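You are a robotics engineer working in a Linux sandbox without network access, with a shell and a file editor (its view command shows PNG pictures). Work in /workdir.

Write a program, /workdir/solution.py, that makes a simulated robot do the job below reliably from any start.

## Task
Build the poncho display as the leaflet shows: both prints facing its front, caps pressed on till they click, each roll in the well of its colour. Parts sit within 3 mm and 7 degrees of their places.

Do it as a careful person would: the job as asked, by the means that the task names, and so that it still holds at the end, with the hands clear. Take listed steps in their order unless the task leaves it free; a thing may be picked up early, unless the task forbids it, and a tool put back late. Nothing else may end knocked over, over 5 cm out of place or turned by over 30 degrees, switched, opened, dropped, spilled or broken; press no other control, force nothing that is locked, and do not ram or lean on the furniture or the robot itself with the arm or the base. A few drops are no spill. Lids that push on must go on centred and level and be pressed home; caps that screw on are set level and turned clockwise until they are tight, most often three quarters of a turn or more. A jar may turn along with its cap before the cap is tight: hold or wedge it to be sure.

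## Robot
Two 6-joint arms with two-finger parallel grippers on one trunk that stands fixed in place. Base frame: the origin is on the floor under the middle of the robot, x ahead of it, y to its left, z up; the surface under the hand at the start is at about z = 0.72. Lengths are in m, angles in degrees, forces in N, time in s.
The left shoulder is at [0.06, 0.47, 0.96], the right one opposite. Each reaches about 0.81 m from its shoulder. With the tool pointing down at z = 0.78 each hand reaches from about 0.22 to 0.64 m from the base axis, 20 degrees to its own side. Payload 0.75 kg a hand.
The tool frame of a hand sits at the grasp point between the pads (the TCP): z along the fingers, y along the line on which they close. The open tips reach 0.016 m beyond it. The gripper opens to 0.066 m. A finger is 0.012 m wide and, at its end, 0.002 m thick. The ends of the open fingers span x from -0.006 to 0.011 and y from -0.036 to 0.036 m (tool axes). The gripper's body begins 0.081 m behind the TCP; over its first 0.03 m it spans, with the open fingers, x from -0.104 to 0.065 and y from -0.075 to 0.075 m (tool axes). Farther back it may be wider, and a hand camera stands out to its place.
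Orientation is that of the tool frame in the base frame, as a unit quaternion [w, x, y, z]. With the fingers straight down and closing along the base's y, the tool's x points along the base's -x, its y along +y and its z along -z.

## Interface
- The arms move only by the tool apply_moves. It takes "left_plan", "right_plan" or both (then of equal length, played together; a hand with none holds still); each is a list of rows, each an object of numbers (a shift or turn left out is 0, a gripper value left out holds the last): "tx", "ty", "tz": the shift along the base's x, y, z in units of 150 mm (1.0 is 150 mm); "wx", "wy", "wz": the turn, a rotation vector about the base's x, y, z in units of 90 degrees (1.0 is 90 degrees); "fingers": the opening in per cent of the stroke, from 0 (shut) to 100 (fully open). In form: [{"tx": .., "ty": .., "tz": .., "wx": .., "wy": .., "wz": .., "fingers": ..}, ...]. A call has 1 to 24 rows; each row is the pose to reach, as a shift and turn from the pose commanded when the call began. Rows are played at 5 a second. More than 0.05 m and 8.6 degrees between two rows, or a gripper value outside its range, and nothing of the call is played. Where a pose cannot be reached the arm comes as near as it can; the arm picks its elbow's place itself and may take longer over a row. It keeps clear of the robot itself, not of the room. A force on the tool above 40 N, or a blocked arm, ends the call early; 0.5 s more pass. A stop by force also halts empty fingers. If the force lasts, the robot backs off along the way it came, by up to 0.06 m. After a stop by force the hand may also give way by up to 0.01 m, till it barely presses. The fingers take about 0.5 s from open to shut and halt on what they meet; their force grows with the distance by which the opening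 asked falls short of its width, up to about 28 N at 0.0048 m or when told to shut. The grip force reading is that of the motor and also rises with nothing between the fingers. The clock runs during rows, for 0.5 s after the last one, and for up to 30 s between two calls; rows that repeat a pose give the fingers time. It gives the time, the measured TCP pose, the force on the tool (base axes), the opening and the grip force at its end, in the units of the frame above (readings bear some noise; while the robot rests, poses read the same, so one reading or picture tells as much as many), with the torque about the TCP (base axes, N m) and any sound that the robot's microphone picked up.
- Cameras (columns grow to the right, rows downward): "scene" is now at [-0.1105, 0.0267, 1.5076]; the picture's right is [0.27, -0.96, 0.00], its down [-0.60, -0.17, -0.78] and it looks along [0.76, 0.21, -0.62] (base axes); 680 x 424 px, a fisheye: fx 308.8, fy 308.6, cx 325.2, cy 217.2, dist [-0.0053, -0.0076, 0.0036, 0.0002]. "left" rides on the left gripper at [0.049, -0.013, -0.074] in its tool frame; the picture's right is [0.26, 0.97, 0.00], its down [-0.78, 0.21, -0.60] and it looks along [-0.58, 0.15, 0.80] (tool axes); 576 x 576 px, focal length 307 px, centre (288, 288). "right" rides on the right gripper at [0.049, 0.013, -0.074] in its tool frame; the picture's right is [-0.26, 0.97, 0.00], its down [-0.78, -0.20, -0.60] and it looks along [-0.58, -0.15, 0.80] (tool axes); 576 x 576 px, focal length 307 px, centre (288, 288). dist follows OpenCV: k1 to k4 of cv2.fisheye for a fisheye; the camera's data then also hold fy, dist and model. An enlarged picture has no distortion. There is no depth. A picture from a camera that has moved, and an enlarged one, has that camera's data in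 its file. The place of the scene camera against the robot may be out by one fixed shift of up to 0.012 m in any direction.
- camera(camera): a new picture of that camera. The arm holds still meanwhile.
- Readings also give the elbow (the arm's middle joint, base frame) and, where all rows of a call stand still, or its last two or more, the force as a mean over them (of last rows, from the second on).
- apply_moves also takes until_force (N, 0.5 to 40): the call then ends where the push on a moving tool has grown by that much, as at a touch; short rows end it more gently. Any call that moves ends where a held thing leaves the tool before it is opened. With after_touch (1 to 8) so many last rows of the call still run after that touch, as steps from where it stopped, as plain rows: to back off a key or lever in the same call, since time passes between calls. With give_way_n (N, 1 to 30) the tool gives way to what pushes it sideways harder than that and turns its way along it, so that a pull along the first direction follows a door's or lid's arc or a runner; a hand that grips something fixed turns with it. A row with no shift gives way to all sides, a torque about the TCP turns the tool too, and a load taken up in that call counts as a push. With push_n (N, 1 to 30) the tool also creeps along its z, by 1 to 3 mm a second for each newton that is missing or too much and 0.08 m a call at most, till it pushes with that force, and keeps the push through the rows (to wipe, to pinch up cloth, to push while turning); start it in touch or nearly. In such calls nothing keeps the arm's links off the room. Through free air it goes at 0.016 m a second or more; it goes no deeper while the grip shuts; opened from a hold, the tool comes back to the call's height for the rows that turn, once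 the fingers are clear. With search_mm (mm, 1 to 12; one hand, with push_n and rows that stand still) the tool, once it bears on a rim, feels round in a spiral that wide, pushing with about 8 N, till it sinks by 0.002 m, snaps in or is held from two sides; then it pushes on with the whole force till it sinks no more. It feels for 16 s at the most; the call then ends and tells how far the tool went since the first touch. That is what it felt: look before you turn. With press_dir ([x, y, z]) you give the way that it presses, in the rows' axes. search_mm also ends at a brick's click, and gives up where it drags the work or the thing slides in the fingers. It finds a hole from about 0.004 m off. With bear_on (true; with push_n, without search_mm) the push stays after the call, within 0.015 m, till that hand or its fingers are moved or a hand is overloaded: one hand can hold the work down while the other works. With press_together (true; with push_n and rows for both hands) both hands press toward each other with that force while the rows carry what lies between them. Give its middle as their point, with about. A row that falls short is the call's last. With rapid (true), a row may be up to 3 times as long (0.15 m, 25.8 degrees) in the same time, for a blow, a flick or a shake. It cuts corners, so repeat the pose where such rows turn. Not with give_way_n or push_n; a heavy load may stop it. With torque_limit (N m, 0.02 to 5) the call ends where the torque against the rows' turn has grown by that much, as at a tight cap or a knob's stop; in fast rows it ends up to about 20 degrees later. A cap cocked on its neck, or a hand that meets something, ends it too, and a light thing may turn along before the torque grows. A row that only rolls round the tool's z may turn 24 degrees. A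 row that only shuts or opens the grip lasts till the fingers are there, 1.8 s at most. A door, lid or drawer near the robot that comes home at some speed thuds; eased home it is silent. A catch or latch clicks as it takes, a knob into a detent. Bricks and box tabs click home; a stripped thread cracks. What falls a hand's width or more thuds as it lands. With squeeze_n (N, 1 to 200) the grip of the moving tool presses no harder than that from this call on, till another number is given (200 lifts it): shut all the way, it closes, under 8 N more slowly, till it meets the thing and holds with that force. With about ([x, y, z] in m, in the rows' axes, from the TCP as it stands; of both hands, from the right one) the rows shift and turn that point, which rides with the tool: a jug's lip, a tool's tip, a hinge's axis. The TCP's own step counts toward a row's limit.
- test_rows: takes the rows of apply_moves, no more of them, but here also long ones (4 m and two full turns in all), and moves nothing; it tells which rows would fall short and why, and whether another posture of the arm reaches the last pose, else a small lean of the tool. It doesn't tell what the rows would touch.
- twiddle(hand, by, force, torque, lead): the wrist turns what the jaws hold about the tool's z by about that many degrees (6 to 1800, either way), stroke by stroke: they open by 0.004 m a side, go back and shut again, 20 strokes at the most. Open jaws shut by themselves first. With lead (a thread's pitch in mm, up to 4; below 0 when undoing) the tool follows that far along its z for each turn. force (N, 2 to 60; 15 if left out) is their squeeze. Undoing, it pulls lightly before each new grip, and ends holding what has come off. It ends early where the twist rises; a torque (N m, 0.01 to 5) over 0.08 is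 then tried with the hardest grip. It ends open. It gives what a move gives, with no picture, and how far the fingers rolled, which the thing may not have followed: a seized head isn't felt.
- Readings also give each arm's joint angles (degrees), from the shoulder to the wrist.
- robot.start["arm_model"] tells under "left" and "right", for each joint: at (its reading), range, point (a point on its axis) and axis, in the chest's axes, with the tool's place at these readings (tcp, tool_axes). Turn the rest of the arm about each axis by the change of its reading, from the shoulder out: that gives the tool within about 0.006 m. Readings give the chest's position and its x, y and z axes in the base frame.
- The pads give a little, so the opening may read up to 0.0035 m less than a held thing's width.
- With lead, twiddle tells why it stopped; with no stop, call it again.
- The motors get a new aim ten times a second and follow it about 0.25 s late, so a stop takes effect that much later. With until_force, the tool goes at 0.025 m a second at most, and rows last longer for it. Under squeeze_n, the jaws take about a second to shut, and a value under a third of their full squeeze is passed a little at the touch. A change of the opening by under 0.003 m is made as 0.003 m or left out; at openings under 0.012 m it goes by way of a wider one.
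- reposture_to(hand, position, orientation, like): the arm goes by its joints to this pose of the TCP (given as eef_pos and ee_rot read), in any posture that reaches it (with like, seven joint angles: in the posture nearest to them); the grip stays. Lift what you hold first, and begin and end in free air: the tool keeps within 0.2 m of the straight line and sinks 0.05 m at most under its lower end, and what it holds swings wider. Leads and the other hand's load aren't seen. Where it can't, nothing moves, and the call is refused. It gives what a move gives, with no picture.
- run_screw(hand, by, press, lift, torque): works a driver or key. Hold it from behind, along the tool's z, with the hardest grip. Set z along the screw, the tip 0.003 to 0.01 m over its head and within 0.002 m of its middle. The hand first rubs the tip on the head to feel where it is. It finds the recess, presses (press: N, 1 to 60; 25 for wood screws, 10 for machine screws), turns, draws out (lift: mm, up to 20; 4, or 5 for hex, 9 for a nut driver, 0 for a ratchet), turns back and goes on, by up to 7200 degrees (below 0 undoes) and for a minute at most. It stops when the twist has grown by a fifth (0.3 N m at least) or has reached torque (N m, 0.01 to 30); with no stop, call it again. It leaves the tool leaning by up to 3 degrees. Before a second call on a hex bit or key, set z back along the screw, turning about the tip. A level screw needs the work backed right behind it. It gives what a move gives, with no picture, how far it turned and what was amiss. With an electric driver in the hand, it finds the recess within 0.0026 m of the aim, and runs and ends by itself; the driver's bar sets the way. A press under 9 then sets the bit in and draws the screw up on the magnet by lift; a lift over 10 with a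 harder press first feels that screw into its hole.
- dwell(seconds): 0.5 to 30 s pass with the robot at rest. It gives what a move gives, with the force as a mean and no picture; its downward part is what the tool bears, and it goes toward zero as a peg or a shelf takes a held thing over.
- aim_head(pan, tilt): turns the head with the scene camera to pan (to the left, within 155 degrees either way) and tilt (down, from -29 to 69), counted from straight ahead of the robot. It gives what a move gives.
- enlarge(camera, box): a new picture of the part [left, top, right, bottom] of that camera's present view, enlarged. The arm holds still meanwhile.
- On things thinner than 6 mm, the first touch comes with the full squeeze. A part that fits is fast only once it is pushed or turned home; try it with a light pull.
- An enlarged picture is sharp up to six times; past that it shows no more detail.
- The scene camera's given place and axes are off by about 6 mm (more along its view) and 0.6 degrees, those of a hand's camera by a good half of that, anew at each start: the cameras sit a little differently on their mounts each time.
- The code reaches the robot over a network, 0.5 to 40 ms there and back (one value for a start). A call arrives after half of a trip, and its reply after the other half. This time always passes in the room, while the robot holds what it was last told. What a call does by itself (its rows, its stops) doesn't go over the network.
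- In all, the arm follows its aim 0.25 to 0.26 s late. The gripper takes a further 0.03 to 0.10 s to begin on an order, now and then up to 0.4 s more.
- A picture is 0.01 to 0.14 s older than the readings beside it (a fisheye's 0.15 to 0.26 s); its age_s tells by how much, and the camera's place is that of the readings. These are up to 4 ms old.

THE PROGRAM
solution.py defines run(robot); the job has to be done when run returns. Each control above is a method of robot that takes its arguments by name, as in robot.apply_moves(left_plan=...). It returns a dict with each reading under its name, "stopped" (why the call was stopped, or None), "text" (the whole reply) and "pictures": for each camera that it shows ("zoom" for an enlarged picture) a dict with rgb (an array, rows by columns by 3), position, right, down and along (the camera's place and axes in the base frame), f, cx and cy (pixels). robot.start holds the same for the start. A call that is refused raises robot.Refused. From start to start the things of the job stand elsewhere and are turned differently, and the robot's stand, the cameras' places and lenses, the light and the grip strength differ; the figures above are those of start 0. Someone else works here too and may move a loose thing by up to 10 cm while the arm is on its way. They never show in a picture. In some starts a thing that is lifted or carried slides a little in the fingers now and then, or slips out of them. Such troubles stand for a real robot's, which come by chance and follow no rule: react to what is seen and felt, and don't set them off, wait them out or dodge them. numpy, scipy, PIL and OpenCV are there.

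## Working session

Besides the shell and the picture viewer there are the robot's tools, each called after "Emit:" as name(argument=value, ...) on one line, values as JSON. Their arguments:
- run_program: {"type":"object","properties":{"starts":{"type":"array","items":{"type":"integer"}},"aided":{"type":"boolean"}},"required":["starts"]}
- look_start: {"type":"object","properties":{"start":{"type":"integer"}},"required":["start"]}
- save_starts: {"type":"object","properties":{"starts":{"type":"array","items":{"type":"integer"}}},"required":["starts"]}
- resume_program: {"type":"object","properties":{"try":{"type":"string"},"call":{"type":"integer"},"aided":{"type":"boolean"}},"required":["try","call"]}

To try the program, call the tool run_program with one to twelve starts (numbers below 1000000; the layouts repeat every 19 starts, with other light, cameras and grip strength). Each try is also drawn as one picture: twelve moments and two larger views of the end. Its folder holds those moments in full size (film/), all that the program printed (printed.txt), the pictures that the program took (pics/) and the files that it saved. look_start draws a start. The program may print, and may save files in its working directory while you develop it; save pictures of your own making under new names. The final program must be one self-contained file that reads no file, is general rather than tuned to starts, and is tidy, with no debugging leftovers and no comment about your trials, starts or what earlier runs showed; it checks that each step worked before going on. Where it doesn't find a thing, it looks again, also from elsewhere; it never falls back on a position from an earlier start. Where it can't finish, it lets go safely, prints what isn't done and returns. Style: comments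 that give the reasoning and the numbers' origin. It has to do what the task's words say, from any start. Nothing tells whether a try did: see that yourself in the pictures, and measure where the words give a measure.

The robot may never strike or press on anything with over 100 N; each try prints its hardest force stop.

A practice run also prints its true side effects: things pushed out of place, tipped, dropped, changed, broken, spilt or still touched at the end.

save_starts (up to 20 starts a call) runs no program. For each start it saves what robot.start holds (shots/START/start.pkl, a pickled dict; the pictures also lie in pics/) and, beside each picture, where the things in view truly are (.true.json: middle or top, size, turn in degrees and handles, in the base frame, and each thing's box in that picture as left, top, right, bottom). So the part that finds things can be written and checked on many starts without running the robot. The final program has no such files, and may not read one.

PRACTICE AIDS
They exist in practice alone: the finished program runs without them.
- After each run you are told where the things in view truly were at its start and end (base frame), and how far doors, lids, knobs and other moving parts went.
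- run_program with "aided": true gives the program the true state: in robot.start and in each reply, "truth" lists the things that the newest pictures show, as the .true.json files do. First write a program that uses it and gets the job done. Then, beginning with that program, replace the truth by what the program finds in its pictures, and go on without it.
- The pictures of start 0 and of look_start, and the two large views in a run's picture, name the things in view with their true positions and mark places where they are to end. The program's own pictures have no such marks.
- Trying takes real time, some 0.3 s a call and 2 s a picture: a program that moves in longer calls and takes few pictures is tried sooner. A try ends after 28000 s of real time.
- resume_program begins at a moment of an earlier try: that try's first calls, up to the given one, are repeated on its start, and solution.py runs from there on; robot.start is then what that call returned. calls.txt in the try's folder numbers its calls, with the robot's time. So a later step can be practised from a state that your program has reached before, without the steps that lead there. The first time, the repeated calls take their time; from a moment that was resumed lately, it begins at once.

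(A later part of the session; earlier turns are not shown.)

Emit:
run_program(starts=[71,80,88,90,94,46,109,99,107,113,103,102])

```text
start 71: the program ran to its end; ended at 1102 s after 646 calls; force stops 0; side effects: none; picture: runs/020_start71/film.png
truly, at the start (base frame, m): display plinth middle [0.567, 0.033, 0.749], turned 70.0 degrees; display sign middle [0.509, -0.172, 0.797], turned -180.0 degrees; shelf strip middle [0.389, 0.048, 0.749], turned -90.0 degrees; grooved post middle [0.584, -0.252, 0.812], turned -180.0 degrees; grooved post middle [0.499, -0.252, 0.812], turned -180.0 degrees; red poncho roll middle [0.403, 0.288, 0.776], turned -90.0 degrees; orange poncho roll middle [0.583, 0.288, 0.776], turned -90.0 degrees; yellow poncho roll middle [0.493, 0.288, 0.776], turned -90.0 degrees; green poncho roll middle [0.403, 0.378, 0.776], turned -90.0 degrees; blue poncho roll middle [0.583, 0.378, 0.776], turned -90.0 degrees; purple poncho roll middle [0.493, 0.378, 0.776], turned -90.0 degrees; drop cap middle [0.39, -0.221, 0.746], turned -77.0 degrees; drop cap middle [0.39, -0.287, 0.746], turned -46.0 degrees; grey parts board middle [0.504, 0.048, 0.733], turned -90.0 degrees
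truly, at the end (base frame, m): display plinth middle [0.498, 0.03, 0.749], turned 90.0 degrees; display sign middle [0.448, 0.029, 0.837], turned 90.0 degrees; shelf strip middle [0.556, 0.031, 0.777], turned 90.0 degrees; grooved post middle [0.449, -0.11, 0.832], turned 90.0 degrees; grooved post middle [0.448, 0.17, 0.832], turned -90.0 degrees; red poncho roll middle [0.511, -0.094, 0.796], turned -20.0 degrees; orange poncho roll middle [0.511, -0.044, 0.796], turned -136.0 degrees; yellow poncho roll middle [0.51, 0.005, 0.796], turned 169.0 degrees; green poncho roll middle [0.509, 0.055, 0.796], turned 110.0 degrees; blue poncho roll middle [0.51, 0.104, 0.796], turned -120.0 degrees; purple poncho roll middle [0.51, 0.154, 0.796], turned 120.0 degrees; drop cap middle [0.448, 0.172, 0.925], turned 43.0 degrees; drop cap middle [0.449, -0.112, 0.925], turned 151.0 degrees
fit_strip: the left hand stopped 30 mm short
The display is built.

start 80: the program ran to its end; ended at 899 s after 529 calls; force stops 0; side effects: none; picture: runs/020_start80/film.png
truly, at the start (base frame, m): display plinth middle [0.543, -0.042, 0.749], turned -90.0 degrees; display sign middle [0.499, -0.262, 0.797], turned -180.0 degrees; shelf strip middle [0.378, -0.043, 0.749], turned -90.0 degrees; grooved post middle [0.575, -0.342, 0.812], turned -180.0 degrees; grooved post middle [0.49, -0.342, 0.812], turned -180.0 degrees; red poncho roll middle [0.392, 0.197, 0.776], turned -90.0 degrees; orange poncho roll middle [0.572, 0.198, 0.776], turned -90.0 degrees; yellow poncho roll middle [0.482, 0.198, 0.776], turned -90.0 degrees; green poncho roll middle [0.391, 0.287, 0.776], turned -90.0 degrees; blue poncho roll middle [0.571, 0.288, 0.776],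 turned -90.0 degrees; purple poncho roll middle [0.481, 0.288, 0.776], turned -90.0 degrees; drop cap middle [0.394, -0.327, 0.746], turned 90.0 degrees; drop cap middle [0.395, -0.397, 0.746], turned 90.0 degrees; grey parts board middle [0.493, -0.042, 0.733], turned -90.0 degrees
truly, at the end (base frame, m): display plinth middle [0.487, -0.011, 0.749], turned -90.0 degrees; display sign middle [0.537, -0.01, 0.837], turned -90.0 degrees; shelf strip middle [0.429, -0.011, 0.777], turned -90.0 degrees; grooved post middle [0.536, 0.129, 0.832], turned -90.0 degrees; grooved post middle [0.537, -0.151, 0.832], turned 91.0 degrees; red poncho roll middle [0.474, 0.113, 0.796], turned -59.0 degrees; orange poncho roll middle [0.475, 0.063, 0.796], turned -74.0 degrees; yellow poncho roll middle [0.476, 0.013, 0.796], turned -177.0 degrees; green poncho roll middle [0.476, -0.037, 0.796], turned 2.0 degrees; blue poncho roll middle [0.476, -0.087, 0.796], turned -59.0 degrees; purple poncho roll middle [0.476, -0.136, 0.796], turned -147.0 degrees; drop cap middle [0.536, 0.131, 0.925], turned -119.0 degrees; drop cap middle [0.537, -0.153, 0.924], turned 30.0 degrees
The display is built.

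start 88: the program ran to its end; ended at 819 s after 496 calls; force stops 0; side effects: none; picture: runs/020_start88/film.png
truly, at the start (base frame, m): display plinth middle [0.548, -0.01, 0.749], turned -88.0 degrees; display sign middle [0.45, -0.272, 0.797], turned -179.0 degrees; shelf strip middle [0.327, -0.054, 0.749], turned -89.0 degrees; grooved post middle [0.526, -0.351, 0.812], turned -179.0 degrees; grooved post middle [0.441, -0.352, 0.812], turned -179.0 degrees; red poncho roll middle [0.339, 0.187, 0.776], turned -89.0 degrees; orange poncho roll middle [0.519, 0.189, 0.776], turned -89.0 degrees; yellow poncho roll middle [0.429, 0.188, 0.776], turned -89.0 degrees; green poncho roll middle [0.337, 0.277, 0.776], turned -89.0 degrees; blue poncho roll middle [0.517, 0.279, 0.776], turned -89.0 degrees; purple poncho roll middle [0.427, 0.278, 0.776], turned -89.0 degrees; drop cap middle [0.329, -0.342, 0.746], turned -7.0 degrees; drop cap middle [0.347, -0.408, 0.746], turned 91.0 degrees; grey parts board middle [0.442, -0.052, 0.733], turned -89.0 degrees; poncho display leaflet middle [0.774, -0.109, 0.853], turned -92.0 degrees
truly, at the end (base frame, m): display plinth middle [0.435, -0.019, 0.749], turned -89.0 degrees; display sign middle [0.485, -0.017, 0.837], turned -89.0 degrees; shelf strip middle [0.377, -0.019, 0.777], turned -89.0 degrees; grooved post middle [0.483, 0.122, 0.832], turned -89.0 degrees; grooved post middle [0.487, -0.159, 0.832], turned 91.0 degrees; red poncho roll middle [0.422, 0.105, 0.796], turned -44.0 degrees; orange poncho roll middle [0.423, 0.056, 0.796], turned -57.0 degrees; yellow poncho roll middle [0.424, 0.004, 0.796], turned -134.0 degrees; green poncho roll middle [0.425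, -0.046, 0.796], turned -170.0 degrees; blue poncho roll middle [0.424, -0.096, 0.796], turned -44.0 degrees; purple poncho roll middle [0.426, -0.145, 0.796], turned -30.0 degrees; drop cap middle [0.483, 0.124, 0.924], turned 24.0 degrees; drop cap middle [0.487, -0.161, 0.925], turned -61.0 degrees
fit_roll: stopped in row 8 (left hand): the held thing left the tool; the commanded pose is now the measured one
The display is built.

start 90: the program ran to its end; ended at 1267 s after 727 calls; force stops 0; side effects: none; picture: runs/020_start90/film.png
truly, at the start (base frame, m): display plinth middle [0.567, 0.033, 0.749], turned 70.0 degrees; display sign middle [0.509, -0.172, 0.797], turned -180.0 degrees; shelf strip middle [0.389, 0.048, 0.749], turned -90.0 degrees; grooved post middle [0.584, -0.252, 0.812], turned -180.0 degrees; grooved post middle [0.499, -0.252, 0.812], turned -180.0 degrees; red poncho roll middle [0.403, 0.288, 0.776], turned -90.0 degrees; orange poncho roll middle [0.583, 0.288, 0.776], turned -90.0 degrees; yellow poncho roll middle [0.493, 0.288, 0.776], turned -90.0 degrees; green poncho roll middle [0.403, 0.378, 0.776], turned -90.0 degrees; blue poncho roll middle [0.583, 0.378, 0.776], turned -90.0 degrees; purple poncho roll middle [0.493, 0.378, 0.776], turned -90.0 degrees; drop cap middle [0.39, -0.221, 0.746], turned -77.0 degrees; drop cap middle [0.39, -0.287, 0.746], turned -46.0 degrees; grey parts board middle [0.504, 0.048, 0.733], turned -90.0 degrees
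truly, at the end (base frame, m): display plinth middle [0.502, 0.032, 0.749], turned 89.0 degrees; display sign middle [0.452, 0.031, 0.837], turned 89.0 degrees; shelf strip middle [0.56, 0.032, 0.777], turned 89.0 degrees; grooved post middle [0.45, -0.108, 0.832], turned 89.0 degrees; grooved post middle [0.454, 0.172, 0.832], turned -91.0 degrees; red poncho roll middle [0.512, -0.092, 0.796], turned -28.0 degrees; orange poncho roll middle [0.513, -0.043, 0.796], turned -134.0 degrees; yellow poncho roll middle [0.513, 0.006, 0.796], turned 164.0 degrees; green poncho roll middle [0.515, 0.057, 0.796], turned 106.0 degrees; blue poncho roll middle [0.515, 0.107, 0.796], turned -121.0 degrees; purple poncho roll middle [0.515, 0.156, 0.796], turned 119.0 degrees; drop cap middle [0.454, 0.174, 0.924], turned 117.0 degrees; drop cap middle [0.45, -0.11, 0.924], turned -121.0 degrees
fit_post: the post does not sit right
fit_cap: stopped in row 1 (right hand): the held thing left the tool; the commanded pose is now the measured one
fit_strip: the left hand stopped 29 mm short
The display is built.

start 94: the program ran to its end; ended at 914 s after 536 calls; force stops 0; side effects: none; picture: runs/020_start94/film.png
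truly, at the start (base frame, m): display plinth middle [0.599, -0.077, 0.749], turned -94.0 degrees; display sign middle [0.493, -0.33, 0.797], turned -180.0 degrees; shelf strip middle [0.373, -0.11, 0.749], turned -90.0 degrees; grooved post middle [0.568, -0.41, 0.812], turned -180.0 degrees; grooved post middle [0.483, -0.41, 0.812], turned -180.0 degrees; red poncho roll middle [0.388, 0.13, 0.776], turned -90.0 degrees; orange poncho roll middle [0.568, 0.13, 0.776], turned -90.0 degrees; yellow poncho roll middle [0.478, 0.13, 0.776], turned -90.0 degrees; green poncho roll middle [0.388, 0.22, 0.776], turned -90.0 degrees; blue poncho roll middle [0.568, 0.22, 0.776], turned -90.0 degrees; purple poncho roll middle [0.478, 0.22, 0.776], turned -90.0 degrees; drop cap middle [0.388, -0.395, 0.746], turned 90.0 degrees; drop cap middle [0.386, -0.454, 0.746], turned 89.0 degrees; grey parts board middle [0.488, -0.11, 0.733], turned -90.0 degrees
truly, at the end (base frame, m): display plinth middle [0.481, -0.074, 0.749], turned -90.0 degrees; display sign middle [0.532, -0.074, 0.837], turned -90.0 degrees; shelf strip middle [0.424, -0.073, 0.777], turned -90.0 degrees; grooved post middle [0.532, 0.066, 0.832], turned -91.0 degrees; grooved post middle [0.531, -0.214, 0.832], turned 90.0 degrees; red poncho roll middle [0.471, 0.05, 0.796], turned -60.0 degrees; orange poncho roll middle [0.47, 0.002, 0.796], turned -75.0 degrees; yellow poncho roll middle [0.47, -0.049, 0.796], turned -49.0 degrees; green poncho roll middle [0.47, -0.1, 0.796], turned -166.0 degrees; blue poncho roll middle [0.47, -0.148, 0.796], turned -105.0 degrees; purple poncho roll middle [0.469, -0.198, 0.796], turned -76.0 degrees; drop cap middle [0.532, 0.068, 0.925], turned 60.0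 degrees; drop cap middle [0.531, -0.216, 0.924], turned -46.0 degrees
The display is built.

start 46: the program ran to its end; ended at 927 s after 542 calls; force stops 0; side effects: none; picture: runs/020_start46/film.png
truly, at the start (base frame, m): display plinth middle [0.55, 0.01, 0.749], turned -90.0 degrees; display sign middle [0.505, -0.21, 0.797], turned -180.0 degrees; shelf strip middle [0.385, 0.01, 0.749], turned -90.0 degrees; grooved post middle [0.58, -0.29, 0.812], turned 180.0 degrees; grooved post middle [0.495, -0.29, 0.812], turned 180.0 degrees; red poncho roll middle [0.4, 0.25, 0.776], turned -90.0 degrees; orange poncho roll middle [0.58, 0.25, 0.776], turned -90.0 degrees; yellow poncho roll middle [0.49, 0.25, 0.776], turned -90.0 degrees; green poncho roll middle [0.4, 0.34, 0.776], turned -90.0 degrees; blue poncho roll middle [0.58, 0.34, 0.776], turned -90.0 degrees; purple poncho roll middle [0.49, 0.34, 0.776], turned -90.0 degrees; drop cap middle [0.4, -0.275, 0.746], turned 90.0 degrees; drop cap middle [0.41, -0.348, 0.746], turned -33.0 degrees; grey parts board middle [0.5, 0.01, 0.733], turned -90.0 degrees
truly, at the end (base frame, m): display plinth middle [0.497, 0.001, 0.749], turned -90.0 degrees; display sign middle [0.547, 0.001, 0.837], turned -90.0 degrees; shelf strip middle [0.439, 0.001, 0.777], turned -90.0 degrees; grooved post middle [0.547, 0.14, 0.832], turned -90.0 degrees; grooved post middle [0.547, -0.139, 0.832], turned 90.0 degrees; red poncho roll middle [0.485, 0.126, 0.796], turned -59.0 degrees; orange poncho roll middle [0.485, 0.075, 0.796], turned -90.0 degrees; yellow poncho roll middle [0.486, 0.025, 0.796], turned -47.0 degrees; green poncho roll middle [0.484, -0.025, 0.796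], turned 3.0 degrees; blue poncho roll middle [0.486, -0.075, 0.796], turned -75.0 degrees; purple poncho roll middle [0.485, -0.124, 0.796], turned -122.0 degrees; drop cap middle [0.547, 0.142, 0.924], turned -89.0 degrees; drop cap middle [0.546, -0.141, 0.925], turned 163.0 degrees
fit_cap: the cap is not where it should be
fit_cap: stopped in row 1 (left hand): the held thing left the tool; the commanded pose is now the measured one
fit_roll: the green roll has slid in the fingers
The display is built.

start 109: the program ran to its end; ended at 1239 s after 719 calls; force stops 0; side effects: none; picture: runs/020_start109/film.png
truly, at the start (base frame, m): display plinth middle [0.567, 0.033, 0.749], turned 70.0 degrees; display sign middle [0.509, -0.172, 0.797], turned -180.0 degrees; shelf strip middle [0.389, 0.048, 0.749], turned -90.0 degrees; grooved post middle [0.584, -0.252, 0.812], turned -180.0 degrees; grooved post middle [0.499, -0.252, 0.812], turned -180.0 degrees; red poncho roll middle [0.404, 0.288, 0.776], turned -90.0 degrees; orange poncho roll middle [0.584, 0.288, 0.776], turned -90.0 degrees; yellow poncho roll middle [0.494, 0.288, 0.776], turned -90.0 degrees; green poncho roll middle [0.403, 0.378, 0.776], turned -90.0 degrees; blue poncho roll middle [0.583, 0.378, 0.776], turned -90.0 degrees; purple poncho roll middle [0.493, 0.378, 0.776], turned -90.0 degrees; drop cap middle [0.39, -0.221, 0.746], turned -77.0 degrees; drop cap middle [0.39, -0.287, 0.746], turned -46.0 degrees; grey parts board middle [0.504, 0.048, 0.733], turned -90.0 degrees
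truly, at the end (base frame, m): display plinth middle [0.501, 0.032, 0.749], turned 90.0 degrees; display sign middle [0.45, 0.03, 0.837], turned 90.0 degrees; shelf strip middle [0.559, 0.032, 0.777], turned 90.0 degrees; grooved post middle [0.45, -0.109, 0.832], turned 90.0 degrees; grooved post middle [0.451, 0.172, 0.832], turned -90.0 degrees; red poncho roll middle [0.513, -0.092, 0.796], turned -83.0 degrees; orange poncho roll middle [0.513, -0.042, 0.796], turned -137.0 degrees; yellow poncho roll middle [0.512, 0.006, 0.796], turned 165.0 degrees; green poncho roll middle [0.512, 0.057, 0.796], turned 109.0 degrees; blue poncho roll middle [0.513, 0.107, 0.796], turned 65.0 degrees; purple poncho roll middle [0.514, 0.156, 0.796], turned 120.0 degrees; drop cap middle [0.451, 0.174, 0.924], turned -33.0 degrees; drop cap middle [0.45, -0.111, 0.925], turned 150.0 degrees
fit_cap: the cap is not where it should be
fit_strip: the left hand stopped 29 mm short
fit_strip: the strip has slid in the fingers
fit_strip: the strip has slid in the fingers
fit_roll: stopped in row 5 (left hand): the held thing left the tool; the commanded pose is now the measured one
The display is built.

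start 99: the program ran to its end; ended at 863 s after 513 calls; force stops 0; side effects: none; picture: runs/020_start99/film.png
truly, at the start (base frame, m): display plinth middle [0.543, -0.041, 0.749], turned -90.0 degrees; display sign middle [0.499, -0.262, 0.797], turned -180.0 degrees; shelf strip middle [0.378, -0.042, 0.749], turned -90.0 degrees; grooved post middle [0.575, -0.341, 0.812], turned -180.0 degrees; grooved post middle [0.49, -0.342, 0.812], turned -180.0 degrees; red poncho roll middle [0.392, 0.198, 0.776], turned -90.0 degrees; orange poncho roll middle [0.572, 0.199, 0.776], turned -90.0 degrees; yellow poncho roll middle [0.482, 0.198, 0.776], turned -90.0 degrees; green poncho roll middle [0.391, 0.288, 0.776], turned -90.0 degrees; blue poncho roll middle [0.571, 0.289, 0.776], turned -90.0 degrees; purple poncho roll middle [0.481, 0.288, 0.776], turned -90.0 degrees; drop cap middle [0.395, -0.327, 0.746], turned 90.0 degrees; drop cap middle [0.395, -0.397, 0.746], turned 90.0 degrees; grey parts board middle [0.493, -0.042, 0.733], turned -90.0 degrees
truly, at the end (base frame, m): display plinth middle [0.487, -0.011, 0.749], turned -89.0 degrees; display sign middle [0.537, -0.009, 0.837], turned -89.0 degrees; shelf strip middle [0.429, -0.011, 0.777], turned -89.0 degrees; grooved post middle [0.534, 0.13, 0.832], turned -89.0 degrees; grooved post middle [0.539, -0.15, 0.832], turned 91.0 degrees; red poncho roll middle [0.473, 0.113, 0.796], turned -58.0 degrees; orange poncho roll middle [0.474, 0.064, 0.796], turned -72.0 degrees; yellow poncho roll middle [0.475, 0.013, 0.796], turned -43.0 degrees; green poncho roll middle [0.476, -0.036, 0.796], turned 2.0 degrees; blue poncho roll middle [0.477, -0.087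, 0.796], turned -54.0 degrees; purple poncho roll middle [0.478, -0.136, 0.796], turned -117.0 degrees; drop cap middle [0.534, 0.132, 0.925], turned -138.0 degrees; drop cap middle [0.539, -0.152, 0.924], turned -74.0 degrees
fit_cap: the cap is not where it should be
The display is built.

start 107: the program ran to its end; ended at 816 s after 491 calls; force stops 1, the hardest at 40 N; side effects: none; picture: runs/020_start107/film.png
truly, at the start (base frame, m): display plinth middle [0.548, -0.01, 0.749], turned -88.0 degrees; display sign middle [0.45, -0.272, 0.797], turned -179.0 degrees; shelf strip middle [0.327, -0.054, 0.749], turned -89.0 degrees; grooved post middle [0.526, -0.351, 0.812], turned -179.0 degrees; grooved post middle [0.441, -0.352, 0.812], turned -179.0 degrees; red poncho roll middle [0.339, 0.187, 0.776], turned -89.0 degrees; orange poncho roll middle [0.519, 0.189, 0.776], turned -89.0 degrees; yellow poncho roll middle [0.429, 0.188, 0.776], turned -89.0 degrees; green poncho roll middle [0.337, 0.277, 0.776], turned -89.0 degrees; blue poncho roll middle [0.517, 0.279, 0.776], turned -89.0 degrees; purple poncho roll middle [0.427, 0.278, 0.776], turned -89.0 degrees; drop cap middle [0.329, -0.342, 0.746], turned -7.0 degrees; drop cap middle [0.347, -0.408, 0.746], turned 91.0 degrees; grey parts board middle [0.442, -0.052, 0.733], turned -89.0 degrees
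truly, at the end (base frame, m): display plinth middle [0.434, -0.017, 0.749], turned -89.0 degrees; display sign middle [0.484, -0.017, 0.837], turned -89.0 degrees; shelf strip middle [0.376, -0.017, 0.777], turned -89.0 degrees; grooved post middle [0.483, 0.123, 0.832], turned -89.0 degrees; grooved post middle [0.485, -0.156, 0.832], turned 91.0 degrees; red poncho roll middle [0.421, 0.108, 0.796], turned -44.0 degrees; orange poncho roll middle [0.422, 0.057, 0.796], turned -74.0 degrees; yellow poncho roll middle [0.423, 0.007, 0.796], turned -44.0 degrees; green poncho roll middle [0.423, -0.043, 0.796], turned 16.0 degrees; blue poncho roll middle [0.423, -0.093, 0.796], turned -44.0 degrees; purple poncho roll middle [0.424, -0.143, 0.796], turned -30.0 degrees; drop cap middle [0.483, 0.125, 0.924], turned 111.0 degrees; drop cap middle [0.485, -0.158, 0.925], turned 31.0 degrees
The display is built.

start 113: the program ran to its end; ended at 913 s after 536 calls; force stops 0; side effects: none; picture: runs/020_start113/film.png
truly, at the start (base frame, m): display plinth middle [0.599, -0.077, 0.749], turned -94.0 degrees; display sign middle [0.493, -0.33, 0.797], turned -180.0 degrees; shelf strip middle [0.373, -0.11, 0.749], turned -90.0 degrees; grooved post middle [0.568, -0.41, 0.812], turned -180.0 degrees; grooved post middle [0.483, -0.41, 0.812], turned -180.0 degrees; red poncho roll middle [0.388, 0.13, 0.776], turned -90.0 degrees; orange poncho roll middle [0.568, 0.13, 0.776], turned -90.0 degrees; yellow poncho roll middle [0.478, 0.13, 0.776], turned -90.0 degrees; green poncho roll middle [0.388, 0.22, 0.776], turned -90.0 degrees; blue poncho roll middle [0.568, 0.22, 0.776], turned -90.0 degrees; purple poncho roll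 middle [0.478, 0.22, 0.776], turned -90.0 degrees; drop cap middle [0.388, -0.395, 0.746], turned 90.0 degrees; drop cap middle [0.386, -0.454, 0.746], turned 89.0 degrees; grey parts board middle [0.488, -0.11, 0.733], turned -90.0 degrees
truly, at the end (base frame, m): display plinth middle [0.483, -0.074, 0.749], turned -91.0 degrees; display sign middle [0.534, -0.075, 0.837], turned -91.0 degrees; shelf strip middle [0.426, -0.072, 0.777], turned -91.0 degrees; grooved post middle [0.536, 0.066, 0.832], turned -91.0 degrees; grooved post middle [0.532, -0.214, 0.832], turned 89.0 degrees; red poncho roll middle [0.474, 0.05, 0.796], turned -61.0 degrees; orange poncho roll middle [0.473, 0.001, 0.796], turned -76.0 degrees; yellow poncho roll middle [0.472, -0.049, 0.796], turned -46.0 degrees; green poncho roll middle [0.472, -0.098, 0.796], turned -166.0 degrees; blue poncho roll middle [0.471, -0.149, 0.796], turned -105.0 degrees; purple poncho roll middle [0.469, -0.199, 0.796], turned -76.0 degrees; drop cap middle [0.536, 0.068, 0.924], turned 45.0 degrees; drop cap middle [0.532, -0.216, 0.924], turned -61.0 degrees
The display is built.

start 103: the program ran to its end; ended at 853 s after 503 calls; force stops 0; side effects: none; picture: runs/020_start103/film.png
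truly, at the start (base frame, m): display plinth middle [0.55, 0.01, 0.749], turned -90.0 degrees; display sign middle [0.505, -0.21, 0.797], turned -180.0 degrees; shelf strip middle [0.385, 0.01, 0.749], turned -90.0 degrees; grooved post middle [0.58, -0.29, 0.812], turned 180.0 degrees; grooved post middle [0.495, -0.29, 0.812], turned 180.0 degrees; red poncho roll middle [0.4, 0.25, 0.776], turned -90.0 degrees; orange poncho roll middle [0.58, 0.25, 0.776], turned -90.0 degrees; yellow poncho roll middle [0.49, 0.25, 0.776], turned -90.0 degrees; green poncho roll middle [0.4, 0.34, 0.776], turned -90.0 degrees; blue poncho roll middle [0.58, 0.34, 0.776], turned -90.0 degrees; purple poncho roll middle [0.49, 0.34, 0.776], turned -90.0 degrees; drop cap middle [0.4, -0.275, 0.746], turned 90.0 degrees; drop cap middle [0.41, -0.348, 0.746], turned -33.0 degrees; grey parts board middle [0.5, 0.01, 0.733], turned -90.0 degrees
truly, at the end (base frame, m): display plinth middle [0.498, 0.003, 0.749], turned -90.0 degrees; display sign middle [0.548, 0.004, 0.837], turned -90.0 degrees; shelf strip middle [0.44, 0.003, 0.777], turned -90.0 degrees; grooved post middle [0.547, 0.143, 0.832], turned -90.0 degrees; grooved post middle [0.548, -0.137, 0.832], turned 90.0 degrees; red poncho roll middle [0.485, 0.128, 0.796], turned -59.0 degrees; orange poncho roll middle [0.485, 0.078, 0.796], turned -104.0 degrees; yellow poncho roll middle [0.486, 0.028, 0.796], turned -44.0 degrees; green poncho roll middle [0.486, -0.023, 0.796], turned 1.0 degrees; blue poncho roll middle [0.487, -0.073, 0.796], turned -74.0 degrees; purple poncho roll middle [0.487, -0.121, 0.796], turned -148.0 degrees; drop cap middle [0.547, 0.145, 0.924], turned 138.0 degrees; drop cap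 middle [0.548, -0.139, 0.925], turned -76.0 degrees
fit_cap: the cap is not where it should be
The display is built.

start 102: the program ran to its end; ended at 937 s after 582 calls; force stops 0; side effects: none; picture: runs/020_start102/film.png
truly, at the start (base frame, m): display plinth middle [0.486, 0.116, 0.749], turned -60.0 degrees; display sign middle [0.444, -0.127, 0.797], turned 180.0 degrees; shelf strip middle [0.325, 0.093, 0.749], turned -90.0 degrees; grooved post middle [0.519, -0.207, 0.812], turned 180.0 degrees; grooved post middle [0.434, -0.207, 0.812], turned 180.0 degrees; red poncho roll middle [0.341, 0.333, 0.776], turned -90.0 degrees; orange poncho roll middle [0.521, 0.333, 0.776], turned -90.0 degrees; yellow poncho roll middle [0.431, 0.333, 0.776], turned -90.0 degrees; green poncho roll middle [0.341, 0.423, 0.776], turned -90.0 degrees; blue poncho roll middle [0.521, 0.423, 0.776], turned -90.0 degrees; purple poncho roll middle [0.431, 0.423, 0.776], turned -90.0 degrees; drop cap middle [0.347, -0.164, 0.746], turned 73.0 degrees; drop cap middle [0.338, -0.262, 0.746], turned 90.0 degrees; grey parts board middle [0.44, 0.093, 0.733], turned -90.0 degrees
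truly, at the end (base frame, m): display plinth middle [0.438, 0.072, 0.749], turned -88.0 degrees; display sign middle [0.489, 0.073, 0.837], turned -88.0 degrees; shelf strip middle [0.381, 0.069, 0.777], turned -88.0 degrees; grooved post middle [0.483, 0.213, 0.832], turned -88.0 degrees; grooved post middle [0.494, -0.066, 0.832], turned 93.0 degrees; red poncho roll middle [0.421, 0.195, 0.796], turned 123.0 degrees; orange poncho roll middle [0.423, 0.146, 0.796], turned 33.0 degrees; yellow poncho roll middle [0.466, 0.272, 0.748], turned -109.0 degrees; green poncho roll middle [0.428, 0.045, 0.796], turned 152.0 degrees; blue poncho roll middle [0.431, -0.005, 0.796], turned 167.0 degrees; purple poncho roll middle [0.433, -0.055, 0.796], turned -28.0 degrees; drop cap middle [0.482, 0.215, 0.925], turned 92.0 degrees; drop cap middle [0.494, -0.068, 0.925], turned -146.0 degrees
fit_roll: stopped in row 6 (left hand): the held thing left the tool; the commanded pose is now the measured one
fit_roll: no hand can bring the yellow roll to its place
fit_roll: no hand can bring the yellow roll to its place
fit_roll: no hand can bring the yellow roll to its place
fit_roll: no hand can bring the yellow roll to its place
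fit_roll: no hand can bring the yellow roll to its place
fit_roll: no hand can bring the yellow roll to its place
fit_roll: no hand can bring the yellow roll to its place
fit_roll: no hand can bring the yellow roll to its place
fit_roll: no hand can bring the yellow roll to its place
fit_roll: no hand can bring the yellow roll to its place
fit_roll: no hand can bring the yellow roll to its place
Not in place: yellow roll
```

```bash
cd /workdir && cp -r src src_020 && grep -nE "STEP|TROUBLE|FIND|LOSE|text:" runs/020_start102/dev.txt | sed -n '20,80p' | cut -c1-230; cat lg.sh
```

```text
213:[126   158s] STEP 6 fit_post [0]
356:[170   246s] STEP 7 fit_post [1]
444:[197   302s] STEP 8 fit_sign []
552:[231   365s] STEP 9 fit_cap [0]
637:[268   424s]    text: apply_moves ['heard: snap'] None
664:[283   444s] STEP 10 fit_cap [1]
715:[304   480s]    text: apply_moves ['heard: snap'] None
742:[319   500s] STEP 11 fit_strip []
822:[345   540s] STEP 12 place_plinth []
833:[346   540s] STEP 13 fit_roll [5]
901:[370   587s] STEP 14 fit_roll [4]
968:[394   637s] STEP 15 fit_roll [3]
1037:[419   685s] STEP 16 fit_roll [2]
1059:[430   705s]    text: apply_moves ['stopped in row 6 (left hand): the held thing left the tool; the commanded pose is now the measured one'] 
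1063:[432   706s] TROUBLE ^^^^^^^^^^^^^^^^^^^
1079:[433   707s] LOSE yellow roll at [0.422, 0.274, 0.823] yaw -22 tilt 1 0.0s cpu
1095:[443   714s] FIND yellow roll not found 1.7s cpu
1102:[446   714s] FIND yellow roll not found 8.1s cpu
1109:[449   714s] FIND yellow roll not found 6.4s cpu
1112:[450   714s] FIND yellow roll not found 0.5s cpu
1119:[453   714s] FIND yellow roll not found 1.3s cpu
1128:[459   740s] FIND yellow roll not found 0.8s cpu
1135:[462   740s] FIND yellow roll not found 1.7s cpu
1142:[465   740s] FIND yellow roll not found 3.8s cpu
1145:[466   740s] FIND yellow roll not found 0.2s cpu
1152:[469   740s] FIND yellow roll not found 1.0s cpu
1155:[474   762s] FIND yellow roll not found 0.0s cpu
1156:[474   762s] FIND yellow roll not found 0.0s cpu
1157:[474   762s] FIND yellow roll not found 0.0s cpu
1158:[474   762s] FIND yellow roll not found 0.0s cpu
1159:[474   762s] FIND yellow roll not found 0.0s cpu
1164:[480   775s] FIND yellow roll not found 0.6s cpu
1171:[481   775s] FIND yellow roll at [0.419, 0.289, 0.75] yaw -18 tilt 89 1.9s cpu
1173:[481   775s] TROUBLE Traceback (most recent call last):
1193:[485   782s] TROUBLE Traceback (most recent call last):
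1213:[489   786s] TROUBLE Traceback (most recent call last):
1233:[493   791s] TROUBLE Traceback (most recent call last):
1253:[497   796s] TROUBLE Traceback (most recent call last):
1269:[499   800s] STEP 17 withdraw []
1275:[503   807s] STEP 18 fit_roll [1]
1342:[526   852s] STEP 19 fit_roll [0]
1411:[550   902s] STEP 20 fit_roll [2]
1417:[552   902s] TROUBLE Traceback (most recent call last):
1437:[556   907s] TROUBLE Traceback (most recent call last):
1457:[560   912s] TROUBLE Traceback (most recent call last):
1477:[564   916s] TROUBLE Traceback (most recent call last):
1497:[568   921s] TROUBLE Traceback (most recent call last):
1517:[572   925s] TROUBLE Traceback (most recent call last):
1533:[574   930s] STEP 21 withdraw []
1539:[577   936s] STEP 22 withdraw []
1544:[579   936s] STEP 23 inspect []
#!/bin/sh
# lg.sh RUN_START from_call to_call [fits]
awk -v a=$2 -v b=$3 '{ if (match($0,/^\[ *[0-9]+/)) c=substr($0,2,RLENGTH-1)+0; if (c>=a && c<=b) print }' runs/$1/dev.txt | grep -v "^  File\|^    \|^Trace\|^$\|^\^\|^<run_path" | { if [ -z "$4" ]; then grep -v "fit v"; else cat; fi; } | sed 's/ dq \[[^]]*\]//; s/ [0-9.]*s cpu//; s/  */ /g; s/\[ /[/g; s/, /,/g' | cut -c1-170
```

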